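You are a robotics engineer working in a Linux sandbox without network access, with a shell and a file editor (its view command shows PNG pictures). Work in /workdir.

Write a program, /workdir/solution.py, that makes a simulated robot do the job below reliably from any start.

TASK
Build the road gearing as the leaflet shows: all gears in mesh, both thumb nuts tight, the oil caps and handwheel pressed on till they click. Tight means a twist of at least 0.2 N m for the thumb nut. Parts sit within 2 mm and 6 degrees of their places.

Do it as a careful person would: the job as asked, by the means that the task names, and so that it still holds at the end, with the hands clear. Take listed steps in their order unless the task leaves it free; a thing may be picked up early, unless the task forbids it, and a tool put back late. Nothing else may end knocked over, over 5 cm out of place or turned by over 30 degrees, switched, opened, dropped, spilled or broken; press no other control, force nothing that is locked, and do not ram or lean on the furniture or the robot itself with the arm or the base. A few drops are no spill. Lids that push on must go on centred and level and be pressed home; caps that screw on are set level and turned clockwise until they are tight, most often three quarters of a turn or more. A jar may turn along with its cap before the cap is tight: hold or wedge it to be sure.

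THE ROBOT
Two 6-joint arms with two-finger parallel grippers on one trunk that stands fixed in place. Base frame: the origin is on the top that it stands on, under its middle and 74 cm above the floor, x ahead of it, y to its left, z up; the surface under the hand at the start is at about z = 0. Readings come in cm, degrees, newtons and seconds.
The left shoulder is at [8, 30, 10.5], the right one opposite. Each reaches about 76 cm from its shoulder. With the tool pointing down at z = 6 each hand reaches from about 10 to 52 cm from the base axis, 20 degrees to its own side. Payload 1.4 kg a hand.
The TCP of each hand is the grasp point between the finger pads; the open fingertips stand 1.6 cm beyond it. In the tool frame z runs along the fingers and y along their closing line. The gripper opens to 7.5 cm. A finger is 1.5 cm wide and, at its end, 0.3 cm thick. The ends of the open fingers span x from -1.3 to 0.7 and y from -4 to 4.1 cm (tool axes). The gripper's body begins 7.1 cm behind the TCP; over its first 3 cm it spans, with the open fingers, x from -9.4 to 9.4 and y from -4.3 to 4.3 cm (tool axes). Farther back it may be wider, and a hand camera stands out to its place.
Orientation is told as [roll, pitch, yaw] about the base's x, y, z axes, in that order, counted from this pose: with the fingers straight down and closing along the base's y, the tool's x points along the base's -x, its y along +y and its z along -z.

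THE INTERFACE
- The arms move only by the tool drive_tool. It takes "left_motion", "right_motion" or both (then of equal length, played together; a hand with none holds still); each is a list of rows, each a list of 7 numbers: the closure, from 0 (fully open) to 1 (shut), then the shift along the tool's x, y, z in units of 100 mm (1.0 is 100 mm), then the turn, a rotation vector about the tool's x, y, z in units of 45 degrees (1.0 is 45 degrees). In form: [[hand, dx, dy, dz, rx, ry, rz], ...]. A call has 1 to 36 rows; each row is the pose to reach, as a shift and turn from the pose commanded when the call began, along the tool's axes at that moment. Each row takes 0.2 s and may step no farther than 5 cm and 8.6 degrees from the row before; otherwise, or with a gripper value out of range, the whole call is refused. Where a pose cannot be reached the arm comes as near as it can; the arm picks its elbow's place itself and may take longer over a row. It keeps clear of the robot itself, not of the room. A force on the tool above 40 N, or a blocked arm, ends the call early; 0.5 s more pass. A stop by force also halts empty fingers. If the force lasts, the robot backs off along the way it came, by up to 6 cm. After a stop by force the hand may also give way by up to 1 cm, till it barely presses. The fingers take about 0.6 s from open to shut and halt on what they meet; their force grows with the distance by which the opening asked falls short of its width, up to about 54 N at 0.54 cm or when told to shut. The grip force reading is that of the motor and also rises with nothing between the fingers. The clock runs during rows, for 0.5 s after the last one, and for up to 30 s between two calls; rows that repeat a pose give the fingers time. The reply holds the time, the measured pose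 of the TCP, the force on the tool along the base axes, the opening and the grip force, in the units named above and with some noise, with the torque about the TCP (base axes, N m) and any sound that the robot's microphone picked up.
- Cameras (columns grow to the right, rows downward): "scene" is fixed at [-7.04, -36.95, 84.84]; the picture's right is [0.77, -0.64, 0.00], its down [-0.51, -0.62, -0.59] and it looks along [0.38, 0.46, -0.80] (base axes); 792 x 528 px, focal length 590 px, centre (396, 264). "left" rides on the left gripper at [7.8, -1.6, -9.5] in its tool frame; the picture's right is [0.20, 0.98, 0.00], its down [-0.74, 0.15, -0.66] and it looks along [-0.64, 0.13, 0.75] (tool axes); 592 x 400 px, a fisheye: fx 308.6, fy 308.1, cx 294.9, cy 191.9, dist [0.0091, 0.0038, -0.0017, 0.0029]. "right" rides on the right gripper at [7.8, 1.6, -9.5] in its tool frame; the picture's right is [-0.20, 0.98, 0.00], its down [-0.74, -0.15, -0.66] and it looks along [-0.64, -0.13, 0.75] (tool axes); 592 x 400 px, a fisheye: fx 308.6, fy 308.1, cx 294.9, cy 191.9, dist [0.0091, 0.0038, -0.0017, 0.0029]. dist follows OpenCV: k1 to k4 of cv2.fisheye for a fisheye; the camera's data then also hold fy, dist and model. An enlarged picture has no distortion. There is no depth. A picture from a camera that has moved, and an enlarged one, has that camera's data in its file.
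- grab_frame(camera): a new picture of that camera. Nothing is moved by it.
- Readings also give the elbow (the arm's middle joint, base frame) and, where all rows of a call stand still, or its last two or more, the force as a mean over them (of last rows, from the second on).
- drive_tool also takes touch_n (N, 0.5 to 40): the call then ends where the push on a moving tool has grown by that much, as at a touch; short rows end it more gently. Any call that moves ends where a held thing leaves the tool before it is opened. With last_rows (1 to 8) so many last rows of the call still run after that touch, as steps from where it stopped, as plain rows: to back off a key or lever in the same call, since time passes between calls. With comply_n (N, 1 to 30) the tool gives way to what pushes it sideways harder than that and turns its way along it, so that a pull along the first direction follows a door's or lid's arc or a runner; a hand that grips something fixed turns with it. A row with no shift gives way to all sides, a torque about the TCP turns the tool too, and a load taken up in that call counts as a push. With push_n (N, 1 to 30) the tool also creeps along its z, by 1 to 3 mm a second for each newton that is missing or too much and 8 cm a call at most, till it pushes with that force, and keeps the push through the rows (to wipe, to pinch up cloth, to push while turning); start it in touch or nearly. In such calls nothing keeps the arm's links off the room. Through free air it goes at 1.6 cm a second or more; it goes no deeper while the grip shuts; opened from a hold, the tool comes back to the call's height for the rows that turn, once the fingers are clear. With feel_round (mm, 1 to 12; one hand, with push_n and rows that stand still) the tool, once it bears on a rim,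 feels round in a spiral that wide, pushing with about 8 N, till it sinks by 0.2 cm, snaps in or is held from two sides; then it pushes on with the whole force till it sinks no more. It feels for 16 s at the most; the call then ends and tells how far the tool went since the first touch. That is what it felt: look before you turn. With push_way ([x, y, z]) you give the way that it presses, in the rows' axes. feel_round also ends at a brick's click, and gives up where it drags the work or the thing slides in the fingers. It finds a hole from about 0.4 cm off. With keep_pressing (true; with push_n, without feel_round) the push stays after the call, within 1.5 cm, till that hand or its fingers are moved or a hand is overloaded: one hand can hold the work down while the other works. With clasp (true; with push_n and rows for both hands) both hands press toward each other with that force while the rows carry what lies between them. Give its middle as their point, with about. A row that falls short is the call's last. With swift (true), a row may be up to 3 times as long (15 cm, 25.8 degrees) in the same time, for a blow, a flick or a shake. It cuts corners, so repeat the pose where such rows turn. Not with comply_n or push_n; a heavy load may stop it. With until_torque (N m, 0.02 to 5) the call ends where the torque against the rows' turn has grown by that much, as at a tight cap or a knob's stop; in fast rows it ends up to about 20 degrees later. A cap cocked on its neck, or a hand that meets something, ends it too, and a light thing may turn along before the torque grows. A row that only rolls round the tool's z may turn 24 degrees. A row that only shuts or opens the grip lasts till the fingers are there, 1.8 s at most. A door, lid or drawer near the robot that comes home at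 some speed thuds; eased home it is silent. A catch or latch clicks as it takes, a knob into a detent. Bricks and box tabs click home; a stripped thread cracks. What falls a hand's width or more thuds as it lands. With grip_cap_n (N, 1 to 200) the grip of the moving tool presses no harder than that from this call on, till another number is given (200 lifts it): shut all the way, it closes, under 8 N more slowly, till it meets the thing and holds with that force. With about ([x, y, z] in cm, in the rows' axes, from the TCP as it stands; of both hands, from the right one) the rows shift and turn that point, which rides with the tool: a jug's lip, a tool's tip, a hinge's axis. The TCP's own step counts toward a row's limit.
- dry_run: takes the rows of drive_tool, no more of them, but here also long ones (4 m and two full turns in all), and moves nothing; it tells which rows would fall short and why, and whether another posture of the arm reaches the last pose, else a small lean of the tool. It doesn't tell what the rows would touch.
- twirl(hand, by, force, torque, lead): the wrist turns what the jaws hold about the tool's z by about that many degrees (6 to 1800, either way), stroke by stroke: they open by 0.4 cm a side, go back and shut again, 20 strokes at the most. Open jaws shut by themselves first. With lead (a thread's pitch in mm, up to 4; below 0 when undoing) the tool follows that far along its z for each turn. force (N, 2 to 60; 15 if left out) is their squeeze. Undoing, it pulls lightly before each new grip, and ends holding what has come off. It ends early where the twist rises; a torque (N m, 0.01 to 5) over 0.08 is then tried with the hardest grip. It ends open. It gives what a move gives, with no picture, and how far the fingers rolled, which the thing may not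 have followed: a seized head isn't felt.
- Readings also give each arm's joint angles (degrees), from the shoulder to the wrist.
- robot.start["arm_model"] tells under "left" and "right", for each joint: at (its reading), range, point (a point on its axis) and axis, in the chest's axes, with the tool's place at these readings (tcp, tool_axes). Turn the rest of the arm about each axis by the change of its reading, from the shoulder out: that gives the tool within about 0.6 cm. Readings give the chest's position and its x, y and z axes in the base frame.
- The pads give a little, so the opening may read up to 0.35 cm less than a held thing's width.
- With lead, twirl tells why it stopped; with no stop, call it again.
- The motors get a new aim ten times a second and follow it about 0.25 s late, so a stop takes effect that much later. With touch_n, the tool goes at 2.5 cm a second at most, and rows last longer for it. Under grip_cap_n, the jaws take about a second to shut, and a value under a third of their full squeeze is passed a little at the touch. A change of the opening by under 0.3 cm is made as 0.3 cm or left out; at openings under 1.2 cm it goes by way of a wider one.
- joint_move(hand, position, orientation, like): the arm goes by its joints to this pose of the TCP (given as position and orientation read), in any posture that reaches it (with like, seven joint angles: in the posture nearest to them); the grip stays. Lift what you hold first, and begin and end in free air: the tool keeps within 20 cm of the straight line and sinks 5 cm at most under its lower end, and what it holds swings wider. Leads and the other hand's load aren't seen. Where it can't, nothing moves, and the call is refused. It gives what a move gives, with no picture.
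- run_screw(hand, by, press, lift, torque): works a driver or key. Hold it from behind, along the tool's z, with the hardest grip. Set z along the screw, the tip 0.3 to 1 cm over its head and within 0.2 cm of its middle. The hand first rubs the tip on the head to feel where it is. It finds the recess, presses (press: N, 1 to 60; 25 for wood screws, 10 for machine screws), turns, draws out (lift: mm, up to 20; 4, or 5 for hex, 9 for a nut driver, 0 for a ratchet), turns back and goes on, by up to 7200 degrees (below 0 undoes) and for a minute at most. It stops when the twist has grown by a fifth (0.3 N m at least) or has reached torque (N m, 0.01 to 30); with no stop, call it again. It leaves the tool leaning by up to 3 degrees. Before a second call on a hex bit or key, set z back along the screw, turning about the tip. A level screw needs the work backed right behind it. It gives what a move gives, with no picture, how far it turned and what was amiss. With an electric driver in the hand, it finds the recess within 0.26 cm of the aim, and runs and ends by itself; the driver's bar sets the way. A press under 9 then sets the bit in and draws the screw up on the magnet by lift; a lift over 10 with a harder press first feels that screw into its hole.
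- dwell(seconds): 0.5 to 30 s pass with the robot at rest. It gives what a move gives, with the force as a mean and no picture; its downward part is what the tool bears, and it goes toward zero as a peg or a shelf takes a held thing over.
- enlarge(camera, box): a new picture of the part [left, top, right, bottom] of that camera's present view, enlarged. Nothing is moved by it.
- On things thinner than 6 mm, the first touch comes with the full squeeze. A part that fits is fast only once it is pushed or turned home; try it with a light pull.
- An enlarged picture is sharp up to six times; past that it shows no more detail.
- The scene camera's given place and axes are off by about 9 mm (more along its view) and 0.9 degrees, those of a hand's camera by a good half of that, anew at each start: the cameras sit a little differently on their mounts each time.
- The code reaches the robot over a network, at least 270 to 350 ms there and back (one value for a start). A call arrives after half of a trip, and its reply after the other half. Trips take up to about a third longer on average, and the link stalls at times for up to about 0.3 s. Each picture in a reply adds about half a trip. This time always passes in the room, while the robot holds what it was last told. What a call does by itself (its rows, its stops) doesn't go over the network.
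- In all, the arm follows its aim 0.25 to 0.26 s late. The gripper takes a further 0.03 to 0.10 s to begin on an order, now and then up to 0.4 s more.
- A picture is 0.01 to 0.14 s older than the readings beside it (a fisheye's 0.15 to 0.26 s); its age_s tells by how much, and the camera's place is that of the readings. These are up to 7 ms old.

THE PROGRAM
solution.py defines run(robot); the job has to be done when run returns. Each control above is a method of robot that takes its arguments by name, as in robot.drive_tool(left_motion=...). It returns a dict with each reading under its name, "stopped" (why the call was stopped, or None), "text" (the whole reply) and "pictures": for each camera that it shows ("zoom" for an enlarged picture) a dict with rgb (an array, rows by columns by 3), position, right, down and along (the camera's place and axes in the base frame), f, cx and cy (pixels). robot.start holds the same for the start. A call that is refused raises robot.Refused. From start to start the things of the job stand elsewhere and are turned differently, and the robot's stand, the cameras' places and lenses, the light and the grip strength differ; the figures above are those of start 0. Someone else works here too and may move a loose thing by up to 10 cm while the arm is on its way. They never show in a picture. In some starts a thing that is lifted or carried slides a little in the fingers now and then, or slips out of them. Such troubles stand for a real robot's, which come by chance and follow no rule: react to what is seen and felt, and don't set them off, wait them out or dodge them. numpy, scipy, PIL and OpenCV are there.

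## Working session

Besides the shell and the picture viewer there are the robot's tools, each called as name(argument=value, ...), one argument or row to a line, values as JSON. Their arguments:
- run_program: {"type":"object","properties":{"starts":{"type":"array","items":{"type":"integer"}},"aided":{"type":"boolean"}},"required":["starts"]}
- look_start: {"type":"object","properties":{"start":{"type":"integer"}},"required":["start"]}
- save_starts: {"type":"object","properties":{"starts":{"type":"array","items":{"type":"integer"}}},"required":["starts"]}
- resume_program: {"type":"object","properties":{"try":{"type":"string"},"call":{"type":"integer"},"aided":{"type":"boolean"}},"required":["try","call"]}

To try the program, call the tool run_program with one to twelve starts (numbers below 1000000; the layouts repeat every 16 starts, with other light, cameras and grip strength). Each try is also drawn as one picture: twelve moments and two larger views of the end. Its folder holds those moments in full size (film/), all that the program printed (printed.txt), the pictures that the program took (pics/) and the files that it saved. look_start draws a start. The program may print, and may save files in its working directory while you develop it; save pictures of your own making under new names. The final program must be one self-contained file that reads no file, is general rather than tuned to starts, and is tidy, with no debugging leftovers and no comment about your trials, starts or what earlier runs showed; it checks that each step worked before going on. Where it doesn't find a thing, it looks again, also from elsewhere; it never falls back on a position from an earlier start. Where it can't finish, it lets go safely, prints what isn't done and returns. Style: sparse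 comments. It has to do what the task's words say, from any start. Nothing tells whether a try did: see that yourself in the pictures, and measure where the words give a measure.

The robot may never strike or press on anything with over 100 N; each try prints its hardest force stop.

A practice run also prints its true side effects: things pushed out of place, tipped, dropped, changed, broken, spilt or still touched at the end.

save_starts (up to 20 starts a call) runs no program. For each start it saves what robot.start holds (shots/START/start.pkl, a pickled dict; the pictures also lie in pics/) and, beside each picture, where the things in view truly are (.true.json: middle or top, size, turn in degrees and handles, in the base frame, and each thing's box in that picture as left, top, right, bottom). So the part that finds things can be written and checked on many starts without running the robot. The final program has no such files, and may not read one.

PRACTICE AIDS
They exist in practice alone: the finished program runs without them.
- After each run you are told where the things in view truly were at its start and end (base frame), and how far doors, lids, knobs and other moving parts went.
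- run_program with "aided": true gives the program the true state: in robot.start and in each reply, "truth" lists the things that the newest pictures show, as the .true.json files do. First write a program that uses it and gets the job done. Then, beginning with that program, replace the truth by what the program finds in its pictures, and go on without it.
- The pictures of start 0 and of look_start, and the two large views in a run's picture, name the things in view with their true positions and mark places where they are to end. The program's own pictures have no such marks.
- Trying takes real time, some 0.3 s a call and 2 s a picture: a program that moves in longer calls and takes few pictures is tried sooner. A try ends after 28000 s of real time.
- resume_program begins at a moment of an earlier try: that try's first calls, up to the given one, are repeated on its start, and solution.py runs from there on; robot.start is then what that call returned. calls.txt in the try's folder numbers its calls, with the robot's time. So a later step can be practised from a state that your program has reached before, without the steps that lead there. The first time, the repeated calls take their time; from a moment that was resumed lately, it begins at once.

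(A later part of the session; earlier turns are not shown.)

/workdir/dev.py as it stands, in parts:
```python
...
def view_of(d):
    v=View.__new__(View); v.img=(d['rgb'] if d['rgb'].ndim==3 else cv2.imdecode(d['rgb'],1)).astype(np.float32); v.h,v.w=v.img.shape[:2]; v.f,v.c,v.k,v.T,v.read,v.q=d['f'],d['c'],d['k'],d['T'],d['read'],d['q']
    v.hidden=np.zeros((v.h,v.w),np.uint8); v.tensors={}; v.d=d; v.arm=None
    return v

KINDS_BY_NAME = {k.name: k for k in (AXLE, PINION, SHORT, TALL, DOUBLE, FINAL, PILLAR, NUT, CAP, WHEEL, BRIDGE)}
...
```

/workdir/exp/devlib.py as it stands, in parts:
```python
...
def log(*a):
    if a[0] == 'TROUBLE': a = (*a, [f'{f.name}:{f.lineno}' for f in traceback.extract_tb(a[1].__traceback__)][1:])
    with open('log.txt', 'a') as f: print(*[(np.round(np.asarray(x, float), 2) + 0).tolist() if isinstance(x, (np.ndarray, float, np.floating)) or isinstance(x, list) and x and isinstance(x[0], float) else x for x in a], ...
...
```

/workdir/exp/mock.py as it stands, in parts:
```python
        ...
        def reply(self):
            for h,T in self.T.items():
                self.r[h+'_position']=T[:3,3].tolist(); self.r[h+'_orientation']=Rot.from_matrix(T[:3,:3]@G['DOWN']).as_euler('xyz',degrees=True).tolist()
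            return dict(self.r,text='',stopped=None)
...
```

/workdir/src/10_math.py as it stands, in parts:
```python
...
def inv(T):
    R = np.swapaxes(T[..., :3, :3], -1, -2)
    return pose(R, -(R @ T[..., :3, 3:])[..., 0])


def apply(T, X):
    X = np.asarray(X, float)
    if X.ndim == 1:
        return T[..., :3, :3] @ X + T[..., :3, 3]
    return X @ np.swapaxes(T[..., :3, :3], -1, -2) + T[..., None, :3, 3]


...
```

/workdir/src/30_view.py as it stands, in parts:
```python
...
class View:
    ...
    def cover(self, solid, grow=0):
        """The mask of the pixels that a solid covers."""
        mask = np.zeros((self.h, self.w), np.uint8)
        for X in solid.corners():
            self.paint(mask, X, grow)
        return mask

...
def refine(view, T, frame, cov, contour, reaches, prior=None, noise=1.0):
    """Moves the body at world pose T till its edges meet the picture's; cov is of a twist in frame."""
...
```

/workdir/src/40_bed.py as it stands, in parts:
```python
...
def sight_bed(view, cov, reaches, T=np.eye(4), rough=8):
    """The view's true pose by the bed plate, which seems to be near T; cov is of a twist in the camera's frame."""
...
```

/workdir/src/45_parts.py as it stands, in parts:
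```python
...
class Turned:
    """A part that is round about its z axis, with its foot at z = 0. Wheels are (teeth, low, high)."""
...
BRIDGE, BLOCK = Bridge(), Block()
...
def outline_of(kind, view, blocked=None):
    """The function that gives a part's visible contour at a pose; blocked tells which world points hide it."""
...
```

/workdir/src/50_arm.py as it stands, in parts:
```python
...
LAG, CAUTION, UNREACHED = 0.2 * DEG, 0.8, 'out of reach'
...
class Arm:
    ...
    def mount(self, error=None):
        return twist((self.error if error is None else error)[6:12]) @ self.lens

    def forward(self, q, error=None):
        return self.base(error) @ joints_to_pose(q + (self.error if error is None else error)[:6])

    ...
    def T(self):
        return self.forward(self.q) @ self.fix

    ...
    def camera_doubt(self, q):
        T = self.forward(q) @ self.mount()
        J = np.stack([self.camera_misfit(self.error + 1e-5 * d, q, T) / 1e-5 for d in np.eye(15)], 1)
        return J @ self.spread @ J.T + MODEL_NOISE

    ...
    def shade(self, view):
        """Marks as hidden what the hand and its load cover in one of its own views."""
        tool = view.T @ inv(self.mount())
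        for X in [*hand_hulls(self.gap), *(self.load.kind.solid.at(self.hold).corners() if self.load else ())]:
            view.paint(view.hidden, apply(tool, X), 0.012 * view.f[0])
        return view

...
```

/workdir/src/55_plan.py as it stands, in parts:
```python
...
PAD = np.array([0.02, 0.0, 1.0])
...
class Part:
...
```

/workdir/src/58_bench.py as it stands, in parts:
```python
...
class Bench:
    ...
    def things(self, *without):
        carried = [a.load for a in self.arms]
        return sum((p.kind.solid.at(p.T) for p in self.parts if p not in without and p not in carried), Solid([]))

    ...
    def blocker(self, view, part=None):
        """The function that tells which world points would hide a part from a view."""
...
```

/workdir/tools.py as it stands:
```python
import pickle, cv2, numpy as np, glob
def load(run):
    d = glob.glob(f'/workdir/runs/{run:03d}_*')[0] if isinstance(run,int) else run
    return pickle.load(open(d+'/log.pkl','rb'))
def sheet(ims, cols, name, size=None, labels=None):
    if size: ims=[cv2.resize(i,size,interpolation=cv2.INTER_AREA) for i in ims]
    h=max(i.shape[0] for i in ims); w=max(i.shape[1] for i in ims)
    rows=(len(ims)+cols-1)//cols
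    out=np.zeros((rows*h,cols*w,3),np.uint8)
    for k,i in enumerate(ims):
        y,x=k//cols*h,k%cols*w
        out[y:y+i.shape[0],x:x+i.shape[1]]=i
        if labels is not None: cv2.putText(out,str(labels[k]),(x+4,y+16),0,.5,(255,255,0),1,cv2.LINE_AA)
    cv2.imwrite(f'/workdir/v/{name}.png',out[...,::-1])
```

View /workdir/v/a.png

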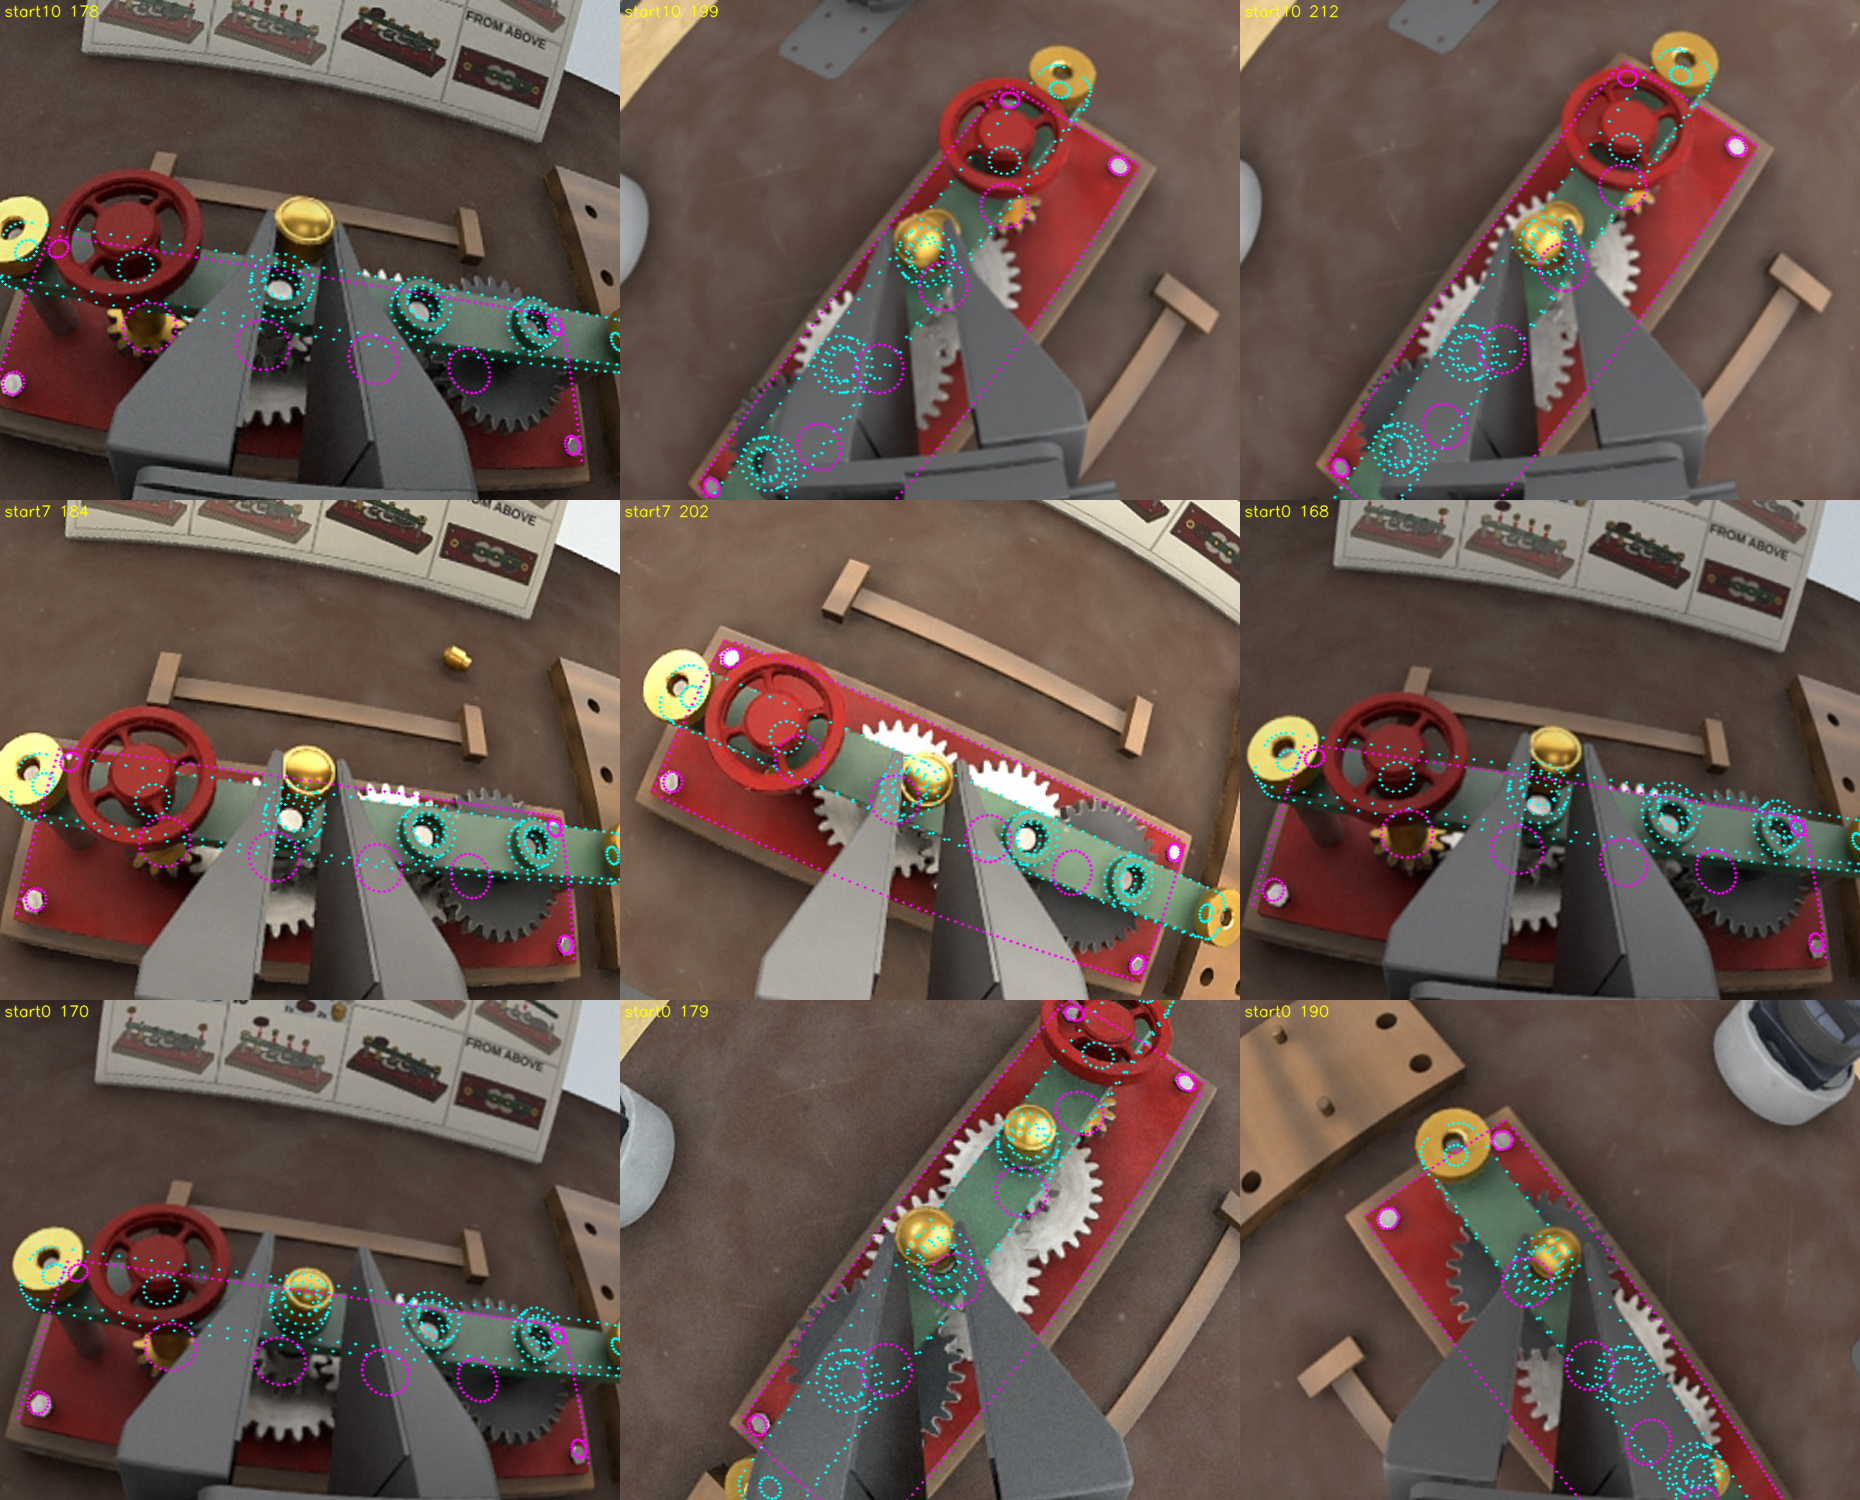

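```bash
cd /workdir && cat > exp/rs.py <<'EOF'
# offline restore of a checkpoint
from dev import *
import dev
class R0:
    Refused=RuntimeError
def state(run,k):
    g=vars(dev)
    class Up(pickle.Unpickler):
        def persistent_load(self, p):
            if p == 'cells': m = np.arange(-256, 257) * .25; return np.stack([*np.meshgrid(m, m), np.zeros((513, 513))], -1)
            if p[:4] == 'img:': return np.zeros((*map(int, p.split(':')[1:]), 3), np.float32)
            return R0 if p == 'robot' else KINDS_BY_NAME[p[5:]] if p[:5] == 'kind:' else g[p[4:]]
    job=Up(open(f'/workdir/runs/{run}/state_{k}.pkl','rb')).load()
    for a in job.arms: a.__dict__.setdefault('caution', CAUTION)
    job.__dict__.setdefault('refuted', [])
    return job
def setup(job,d):
    """put the job in the state of log entry d, give the view"""
    v=view_of(d); job.parts=[Part(KINDS_BY_NAME[n],T,seat=s or None) for n,T,s in d['parts']]
    if 'h' in d:
        arm=v.arm=job.arms[d['h']=='right']
        for a in job.arms: a.load=None
        arm.reply=dict(arm.reply); arm.reply[arm.name+'_finger_gap']=d['gap']; arm.hold=d['hold']
        if d['load']: 
            c=[p for p in job.parts if p.kind.name==d['load'] and not p.seat]; arm.load=c[0] if c else None
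    return v
EOF
cat > exp/b12.py <<'EOF'
import sys
from exp.rs import *
BOSS=Turned('boss','green',[(0.62,0),(1.05,0),(1.05,0.68),(0.7,0.68),(0.62,0.6)],[])
for run in ('022_start10','022_start7','022_start0'):
    L=load('/workdir/runs/'+run); job=state(run,15); n=0
    for i,d in enumerate(L):
        if d['tag']!='sight' or not any(p[0]=='bearing bridge' and p[2] for p in d['parts']) or n>21: continue
        n+=1
        v=setup(job,d); arm=v.arm; arm.shade(v); start=v.T=arm.forward(v.q)@arm.mount(); cov=2*arm.camera_doubt(v.q)
        br=next(p for p in job.parts if p.kind is BRIDGE); con=outline_of(BRIDGE,v,job.blocker(v,br))
        pad=lambda T:apply(T@inv(arm.mount()),PAD)
        f=refine(v,br.T,start,cov,con,[8,5,3,2,1.5],noise=.7); A=br.T@inv(f.T)@start
        v.hidden|=v.cover(job.things(arm.load),2)
        g=sight_bed(v,cov,[12,6,3.5,2.5,2]); v.hidden[:]=0; arm.shade(v); v.T=g.T
        h=refine(v,br.T,g.T,4*g.cov+np.diag([.04]*3+[.002]*3)**2,con,[3,2,1.5],noise=.7); C=br.T@inv(h.T)@g.T
        print(run[4:],i,arm.name[0],'br',f.count,round(f.support,2),pad(A)-pad(start),'bed',g.count,round(g.support,2),pad(g.T)-pad(start),'both',h.count,round(h.support,2),pad(C)-pad(start))
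EOF
./py exp/b12.py
```

```text
start10 147 l br 37 0.64 [0.12 0.13 0.02] bed 75 0.84 [0.18 0.01 0.09] both 44 0.75 [ 0.11 -0.03  0.13]
start10 149 l br 38 0.58 [0.04 0.01 0.16] bed 44 0.79 [-0.01 -0.05  0.01] both 38 0.59 [0.02 0.02 0.12]
start10 151 l br 222 0.63 [ 0.03 -0.14  0.08] bed 71 0.86 [ 0.07 -0.12  0.09] both 227 0.64 [ 0.03 -0.12  0.12]
start10 152 l br 210 0.61 [ 0.07 -0.07  0.12] bed 73 0.86 [ 0.13 -0.12  0.08] both 205 0.59 [ 0.07 -0.13  0.1 ]
start10 155 r br 177 0.51 [0.11 0.05 0.18] bed 95 0.86 [0.22 0.02 0.17] both 172 0.51 [0.16 0.   0.25]
start10 157 r br 177 0.53 [-0.04  0.14  0.16] bed 95 0.84 [0.12 0.1  0.18] both 166 0.51 [0.05 0.09 0.23]
start10 159 r br 178 0.52 [-0.04  0.14  0.14] bed 113 0.85 [0.11 0.12 0.15] both 160 0.49 [0.08 0.07 0.21]
start10 161 r br 58 0.5 [0.09 0.21 0.08] bed 34 0.57 [ 0.11  0.18 -0.09] both 53 0.44 [0.03 0.24 0.03]
start10 163 r br 158 0.53 [-0.09 -0.01  0.19] bed 60 0.81 [-0.02  0.2   0.14] both 177 0.6 [-0.11  0.2   0.19]
start10 164 r br 47 0.29 [ 0.02 -0.13  0.05] bed 66 0.67 [0.05 0.13 0.13] both 89 0.52 [-0.02  0.12  0.19]
start10 167 r br 102 0.63 [-0.09 -0.09  0.02] bed 24 0.77 [-0.04 -0.1  -0.11] both 85 0.5 [-0.14 -0.13  0.04]
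start10 169 r br 79 0.64 [-0.19 -0.06  0.01] bed 25 0.64 [-0.12 -0.07 -0.14] both 58 0.41 [-0.26 -0.11 -0.01]
start10 171 l br 185 0.59 [ 0.07 -0.03  0.03] bed 32 0.78 [0.07 0.01 0.03] both 191 0.61 [ 0.07 -0.01  0.01]
start10 172 l br 184 0.62 [ 0.03 -0.08  0.03] bed 32 0.76 [ 0.03 -0.04  0.01] both 190 0.65 [ 0.01 -0.06  0.04]
start10 178 l br 147 0.61 [-0.03  0.13  0.02] bed 55 0.86 [ 0.09  0.04 -0.13] both 154 0.64 [ 0.04  0.08 -0.12]
start10 180 l br 150 0.61 [ 0.01  0.07 -0.  ] bed 56 0.86 [ 0.1   0.01 -0.1 ] both 154 0.63 [ 0.05  0.06 -0.1 ]
start10 182 l br 149 0.62 [-0.02  0.09 -0.04] bed 57 0.88 [ 0.08  0.01 -0.13] both 147 0.61 [ 0.02  0.05 -0.13]
start10 184 l br 158 0.66 [ 0.05  0.12 -0.09] bed 55 0.87 [ 0.1   0.05 -0.13] both 159 0.67 [ 0.04  0.1  -0.11]
start10 186 l br 146 0.6 [ 0.05  0.13 -0.07] bed 55 0.86 [ 0.12  0.07 -0.13] both 142 0.59 [ 0.09  0.11 -0.14]
start10 188 l br 151 0.64 [-0.09  0.13  0.04] bed 57 0.88 [ 0.06  0.02 -0.16] both 147 0.63 [ 0.02  0.05 -0.15]
start10 190 l br 151 0.63 [ 0.03  0.11 -0.07] bed 53 0.87 [ 0.1   0.04 -0.12] both 151 0.64 [ 0.05  0.09 -0.12]
start10 192 l br 153 0.64 [ 0.03  0.06 -0.09] bed 56 0.86 [ 0.09  0.01 -0.13] both 152 0.63 [ 0.04  0.04 -0.12]
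start7 144 l br 42 0.65 [0.01 0.05 0.05] bed 80 0.84 [ 0.13 -0.04  0.14] both 35 0.54 [ 0.1  -0.04  0.15]
start7 146 l br 27 0.47 [-0.07  0.1  -0.02] bed 78 0.94 [ 0.05 -0.16  0.1 ] both 40 0.61 [ 0.05 -0.16  0.19]
start7 148 l br 188 0.53 [ 0.12 -0.17  0.08] bed 73 0.84 [ 0.15 -0.17  0.18] both 221 0.63 [ 0.09 -0.14  0.2 ]
start7 149 l br 134 0.41 [-0.08 -0.   -0.11] bed 56 0.85 [ 0.2  -0.23  0.16] both 214 0.64 [ 0.1  -0.22  0.17]
start7 151 l br 15 0.39 [0.04 0.08 0.02] bed 86 0.96 [ 0.14 -0.08  0.16] both 18 0.55 [ 0.05 -0.07  0.15]
start7 154 r br 211 0.61 [0.04 0.02 0.16] bed 53 0.83 [0.07 0.04 0.07] both 210 0.62 [0.02 0.02 0.15]
start7 156 r br 34 0.32 [-0.    0.03  0.06] bed 34 0.58 [0.19 0.13 0.01] both 79 0.75 [0.12 0.12 0.21]
start7 158 r br 178 0.57 [0.03 0.1  0.12] bed 56 0.82 [0.09 0.14 0.08] both 179 0.6 [-0.    0.13  0.13]
start7 159 r br 165 0.66 [0.   0.05 0.18] bed 52 0.79 [0.09 0.15 0.1 ] both 172 0.69 [-0.01  0.12  0.15]
start7 173 r br 91 0.66 [-0.17 -0.1  -0.09] bed 26 0.55 [-0.09 -0.15 -0.19] both 91 0.62 [-0.28 -0.16 -0.03]
start7 175 r br 34 0.35 [0.02 0.05 0.06] bed 25 0.64 [-0.23 -0.08 -0.17] both 68 0.65 [-0.35  0.01 -0.06]
start7 177 l br 213 0.67 [0.07 0.01 0.18] bed 48 0.81 [ 0.17 -0.06  0.14] both 196 0.63 [ 0.11 -0.03  0.14]
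start7 178 l br 206 0.66 [ 0.08 -0.01  0.14] bed 50 0.83 [ 0.15 -0.06  0.13] both 198 0.66 [ 0.1  -0.06  0.15]
start7 184 l br 154 0.67 [-0.    0.06  0.01] bed 61 0.82 [ 0.11 -0.02 -0.15] both 147 0.64 [ 0.01  0.01 -0.1 ]
start7 186 l br 157 0.68 [-0.04  0.11  0.08] bed 57 0.78 [ 0.13 -0.03 -0.15] both 153 0.66 [ 0.02  0.01 -0.11]
start7 188 l br 151 0.65 [-0.    0.14  0.08] bed 54 0.76 [ 0.15  0.   -0.16] both 152 0.66 [ 0.06  0.03 -0.13]
start7 190 l br 155 0.67 [ 0.04  0.09 -0.02] bed 56 0.78 [ 0.17  0.   -0.17] both 162 0.71 [ 0.07  0.07 -0.13]
start7 192 l br 146 0.63 [0.04 0.21 0.12] bed 56 0.81 [ 0.21  0.04 -0.16] both 146 0.65 [ 0.12  0.07 -0.13]
start7 194 l br 154 0.67 [ 0.01  0.05 -0.05] bed 55 0.76 [ 0.13 -0.02 -0.19] both 145 0.63 [ 0.06  0.01 -0.16]
start7 196 l br 148 0.64 [ 0.04  0.11 -0.  ] bed 60 0.83 [ 0.16  0.01 -0.17] both 142 0.62 [ 0.07  0.04 -0.14]
start7 198 l br 160 0.69 [-0.03  0.14  0.07] bed 56 0.77 [ 0.13  0.01 -0.18] both 153 0.66 [ 0.02  0.02 -0.12]
start7 202 l br 128 0.65 [-0.09  0.07  0.04] bed 149 0.87 [-0.03  0.02 -0.15] both 127 0.64 [-0.07  0.01 -0.12]
start0 138 l br 35 0.74 [-0.01 -0.2  -0.04] bed 85 0.87 [ 0.04 -0.2   0.  ] both 41 0.69 [-0.03 -0.17 -0.02]
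start0 140 l br 94 0.56 [ 0.03 -0.13  0.07] bed 93 0.68 [-0.04 -0.08 -0.03] both 90 0.51 [-0.01 -0.14 -0.  ]
start0 142 l br 223 0.64 [-0.08 -0.17  0.08] bed 75 0.84 [-0.06 -0.16  0.11] both 211 0.6 [-0.09 -0.15  0.11]
start0 143 l br 223 0.66 [-0.07 -0.1   0.17] bed 71 0.82 [-0.02 -0.15  0.12] both 220 0.64 [-0.05 -0.14  0.12]
start0 146 l br 187 0.64 [-0.03 -0.09  0.05] bed 85 0.85 [-0.   -0.03 -0.02] both 189 0.65 [-0.01 -0.06  0.02]
start0 148 l br 192 0.67 [ 0.12 -0.    0.05] bed 41 0.98 [ 0.07  0.03 -0.04] both 195 0.67 [ 0.09 -0.03  0.02]
start0 150 l br 75 0.64 [-0.1   0.05  0.1 ] bed 30 0.75 [-0.1   0.04 -0.05] both 77 0.64 [-0.1   0.04  0.07]
start0 151 l br 96 0.68 [-0.03  0.03  0.09] bed 30 0.94 [-0.    0.09 -0.07] both 78 0.55 [-0.02  0.08  0.03]
start0 154 r br 98 0.75 [-0.05 -0.15 -0.03] bed 24 0.51 [-0.02 -0.13 -0.16] both 99 0.68 [-0.11 -0.17  0.03]
start0 156 r br 50 0.62 [-0.09 -0.12 -0.01] bed 26 0.65 [-0.06 -0.11 -0.16] both 37 0.41 [-0.06 -0.05 -0.18]
start0 158 l br 205 0.63 [-0.1   0.03  0.13] bed 52 0.84 [-0.05 -0.07  0.11] both 200 0.63 [-0.05 -0.02  0.07]
start0 159 l br 200 0.66 [-0.14 -0.06  0.14] bed 45 0.8 [-0.11 -0.09  0.1 ] both 190 0.63 [-0.12 -0.07  0.12]
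start0 168 l br 85 0.37 [-0.06 -0.03 -0.05] bed 57 0.88 [0.09 0.11 0.18] both 143 0.59 [0.08 0.1  0.21]
start0 170 l br 94 0.39 [-0.02  0.06  0.02] bed 56 0.86 [0.1  0.19 0.2 ] both 143 0.61 [0.09 0.17 0.22]
start0 172 l br 168 0.59 [-0.13 -0.02  0.09] bed 23 0.77 [-0.09 -0.08  0.05] both 167 0.58 [-0.13 -0.02  0.08]
start0 173 l br 139 0.66 [-0.17  0.02  0.18] bed 23 0.77 [-0.1  -0.07  0.04] both 136 0.65 [-0.15  0.01  0.12]
start0 179 r br 45 0.56 [ 0.11  0.02 -0.08] bed 112 0.85 [ 0.16 -0.06  0.14] both 40 0.48 [ 0.14 -0.04  0.14]
start0 181 r br 113 0.57 [ 0.05 -0.06  0.16] bed 95 0.91 [ 0.06 -0.01  0.13] both 118 0.6 [ 0.04 -0.05  0.18]
start0 183 l br 139 0.6 [-0.    0.06  0.01] bed 28 0.9 [-0.   -0.01  0.  ] both 136 0.59 [0.02 0.07 0.  ]
start0 184 l br 131 0.62 [-0.03  0.05  0.01] bed 26 0.84 [-0.03 -0.01 -0.01] both 129 0.59 [-0.01  0.06  0.01]
start0 190 l br 17 0.57 [ 0.07  0.04 -0.01] bed 90 0.86 [ 0.11 -0.08  0.06] both 17 0.49 [ 0.07 -0.05  0.09]
start0 192 l br 47 0.46 [ 0.09 -0.08  0.06] bed 78 0.91 [ 0.05 -0.09  0.02] both 50 0.49 [ 0.07 -0.05  0.01]
```

```bash
cd /workdir && cat > exp/su.py <<'EOF'
import sys,re
for run in sys.argv[1:]:
    out=[];cur=None
    for l in open(f'/workdir/runs/{run}/log.txt'):
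        w=l.split()
        if not w: continue
        if w[0] in('MOUNT','RELAY','SCREW','PRESS'):
            cur=[w[0][0]+':'+(w[1][:4] if w[0]!='SCREW' else ''),[]]; out.append(cur)
        elif w[0]=='TROUBLE': out.append(['\n  !'+' '.join(w[1:]).split('[')[0][4:].strip()+'\n ',[]])
        elif cur and w[0]=='hold': cur[1].append(' h%d'%round(100*float(w[1])))
        elif cur and w[0] in('lower','peck','stroke','thread','lean'): cur[1].append(w[0][0] if w[0]!='lean' else '.')
        elif cur and w[0]=='placed': cur[1].append(' P%d'%round(100*float(w[-1])))
        elif w[0] in('END','WATCHDOG'): out.append([l.strip(),[]])
    print('==',run,' | '.join(a+''.join(b) for a,b in out))
EOF
./py exp/su.py 022_start0 022_start7 022_start10 | cut -c1-900
```

```text
== 022_start0 M:pini h63l P60 | M:stub h63l P63 | M:stub h65l P65 | M:stub h63l P65 | M:shor h64l P56 | M:tall h65l P62 | M:doub h63l P65 | M:doub h62l P63 | M:fina h51l P51 | M:pill h61llll P63 | M:pill h61l P67 | M:bear h48lllllll P49 | M:thum h56lt P61 | S:ssssssss P69 | M:thum h70lt P60 | S:ssssssssss P68 | M:hand h59l P64 | P:hand.... P58 | R:oil h58ll | M:oil h70pl P71 | P:oil...... P69 | R:oil h50ll | M:oil h68pllll P67 | P:oil..... P67 | R:oil h24ll | M:oil h72pl P67 | P:oil...... P67 | END ALL DONE t 1820.0 calls 810
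== 022_start7 M:pini | M:pini h60l P64 | M:stub h64l P64 | M:stub h69l P65 | M:stub h62l P66 | M:shor h70l P62 | M:tall h67l P62 | M:doub | 
  !double gear is not where it was
  | M:doub h64l P64 | M:doub h62l P65 | M:fina h54l P61 | M:pill h59l P63 | M:pill h69l P67 | M:bear h50llll P48 | M:thum h61lt P63 | S:sssssssss P69 P68 | M:thum h62lt P69 | S:ssssssssss P70 | 
  !e is no way to take the handwheel
  | M:hand | 
  !handwheel is not where it was
  | M:hand h59l P65 | P:hand.... P59 | M:oil h73p h74p h73p h74p h72p h75p h74p h73p | 
  !oil cap does not go on
  | M:oil | 
  !oil cap is not where it was
  | M:oil h74p h37p h59 | 
  !oil cap has shifted too far in the fingers
  | M:oil | 
  !oil cap is not where it was
  | R:oil h61ll | M:oil h29p h31p h28p h27p h24p h24p h22p h26p | 
  !oil cap does not go on
  | M:oil P74 | 
  !oil cap slipped out of the fingers
  | P:oil......... P67 | P:oil......... P67 | 
  !oil cap is not to be found
  | R:oil h51ll | M:oil h70 | 
  !oil cap has shifted too far in the fingers
  | M:oil h70ll | 
  !oil cap is not where it was
  | 
  !oil cap is not to be found
  | M:oil h72p h72pl P52 P69 | P:oil.... P69 | 
  !oil cap is not to be found
  | 
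  !oil cap is not to be found
  | 
  !oil cap is not to be found
  | 
  !oil cap is not to be found
  | 
  !oil cap is not to be found
  | 
  !oil cap is not to be found
  | 
  !oil cap is not to be found
  | 
  !oil cap is not to be found
  | END NOT DONE t 3713.3 calls 1639
== 022_start10 M:pini h60l P65 | M:stub h64l P64 | M:stub h64l P64 | M:stub h59ll P64 | M:shor | R:shor h60l | M:shor h61l P58 | M:tall h64l P64 | M:doub h66l P69 | M:doub h63l P60 | M:fina h56l P54 | M:pill h63l P62 | M:pill h67l P66 | M:bear h48ll P50 | M:thum h59lt P63 | S:sssssssss P65 | M:thum h64lt h64lt h62lt P67 | S:sssssssss P67 | M:hand h60l P64 | P:hand.... P56 | M:oil h69p h67p h69p h69p h67p h67p h69p h66p | 
  !oil cap does not go on
  | M:oil | 
  !oil cap is not where it was
  | R:oil h64ll | M:oil h67p h25p h26p h29 | 
  !oil cap has shifted too far in the fingers
  | M:oil | 
  !oil cap is not where it was
  | R:oil h58ll | M:oil h69pl P15 P17 | 
  !oil cap is not in its place
  | M:oil P32 P16 | 
  !oil cap slipped out of the fingers
  | M:oil P16 P17 | 
  !oil cap slipped out of the fingers
  | M:oil P18 P13 | 
  !oil cap slipped out of the fingers
  | END NOT DONE t 1948.0 calls 931
```

```bash
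cd /workdir && ./lg 022_start7 14 40 170 | grep -v "stopped:" | grep -v "found None" | cut -c1-150 | head -24; grep "found handwheel" runs/022_start*/log.txt | cut -c1-100;  ./lg 022_start7 6 16 170 | grep -v "found None" | cut -c1-150
```

```text
CHECKPOINT 14 call 586 t 1360.2 real 1258
TROUBLE there is no way to take the handwheel  ['advance:2197']
  found handwheel [16.6, -26.27, 2.8] 0.82
MOUNT handwheel 8.14 right cost 2.03 from [16.6, -26.27, 2.8] to [0.0, 8.14, 9.3] slant [29.95, 30.0] t 1368.0
#169   look [0.37] [0.16, -0.23, -0.05]
TROUBLE the handwheel is not where it was  ['advance:2199', 'fetch:2006', 'recheck:1757']
#170   found handwheel [16.85, -26.22, 2.98] 0.91
MOUNT handwheel 8.14 right cost 1.82 from [16.85, -26.22, 2.98] to [0.0, 8.14, 9.3] slant [29.82, 30.0] t 1381.8
#172   look [0.5] [-0.25, 0.23, -0.21]
  descent [-0.02, -0.03, -0.02] F [-0.3, -0.2, 0.1]
  gap 4.69 of 4.8 force 30.3 [-0.2, -0.8, -1.3]
  bridge 94 0.68
  sight [0.19, 0.1, -0.01] [-0.13, 0.55, -0.62]
#173 #174   hold 0.59 foot [-0.05, -0.01, 0.35] turn [0.71, -1.13, -0.4]
  at [[0.01, 0.01, 1.17]]
  lower [0.0, -0.06, 0.17] F [0.4, -0.7, 0.9] M [0.01, 0.01, -0.04]
  bridge 37 0.38
  bed 29 0.27
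  sight [0.19, 0.1, -0.01] [-0.13, 0.55, -0.62]
#175 #176   placed [0.09, -0.11, 0.06] tilt 0.1 0.65
PRESS handwheel left 1.7 t 1422.3
  bridge 212 0.67
  sight [-0.06, 0.05, -0.19] [0.06, -0.26, -0.3]
#177   lean 4 [0.02, -0.07, 0.12] [-1.4, 0.2, 6.7] False
runs/022_start0/log.txt:  found handwheel [17.14, -25.74, 2.88] 1.04
runs/022_start10/log.txt:  found handwheel [14.57, -27.62, 2.9] 1.1
runs/022_start6/log.txt:  found handwheel [13.91, -27.35, 2.89] 1.05
runs/022_start7/log.txt:  found handwheel [18.46, -25.12, 0.93] 1.06
runs/022_start7/log.txt:  found handwheel [16.6, -26.27, 2.8] 0.82
runs/022_start7/log.txt:  found handwheel [16.85, -26.22, 2.98] 0.91
CHECKPOINT 6 call 226 t 458.6 real 333
MOUNT double gear 3.04 left cost 0.08 from [5.75, 29.06, 1.58] to [0.0, 3.04, 3.6] slant [5.67, 6.0] t 458.6
#107   look [0.01, 0.02] [-0.17, -0.68, -0.08]
TROUBLE the double gear is not where it was  ['advance:2199', 'fetch:2006', 'recheck:1757']
MOUNT double gear 3.04 left cost 0.08 from [-4.96, 31.26, 1.56] to [0.0, 3.04, 3.6] slant [5.53, 6.0] t 468.4
#108   look [0.65, 0.52] [-0.47, 0.24, -0.03]
  descent [0.01, 0.14, -0.06] F [0.0, 1.0, 0.1]
  gap 1.91 of 2 force 30.0 [-0.7, 0.4, 0.3]
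  bed 113 0.59
  sight [-0.17, 0.01, -0.06] [-0.11, -0.03, -0.03]
#109 #110   hold 0.64 foot [-0.09, 0.05, 0.14] turn [-0.44, -0.11, 0.02]
  at [[0.01, -0.02, 5.2]]
  lower [0.01, -0.06, -0.08] F [-0.1, -1.7, -1.4] M [-0.03, 0.0, 0.0]
  bed 111 0.48
  sight [-0.12, 0.08, -0.04] [-0.14, -0.21, -0.1]
#111 #112   placed [0.1, 0.05, -0.21] tilt 0.54 0.64
```

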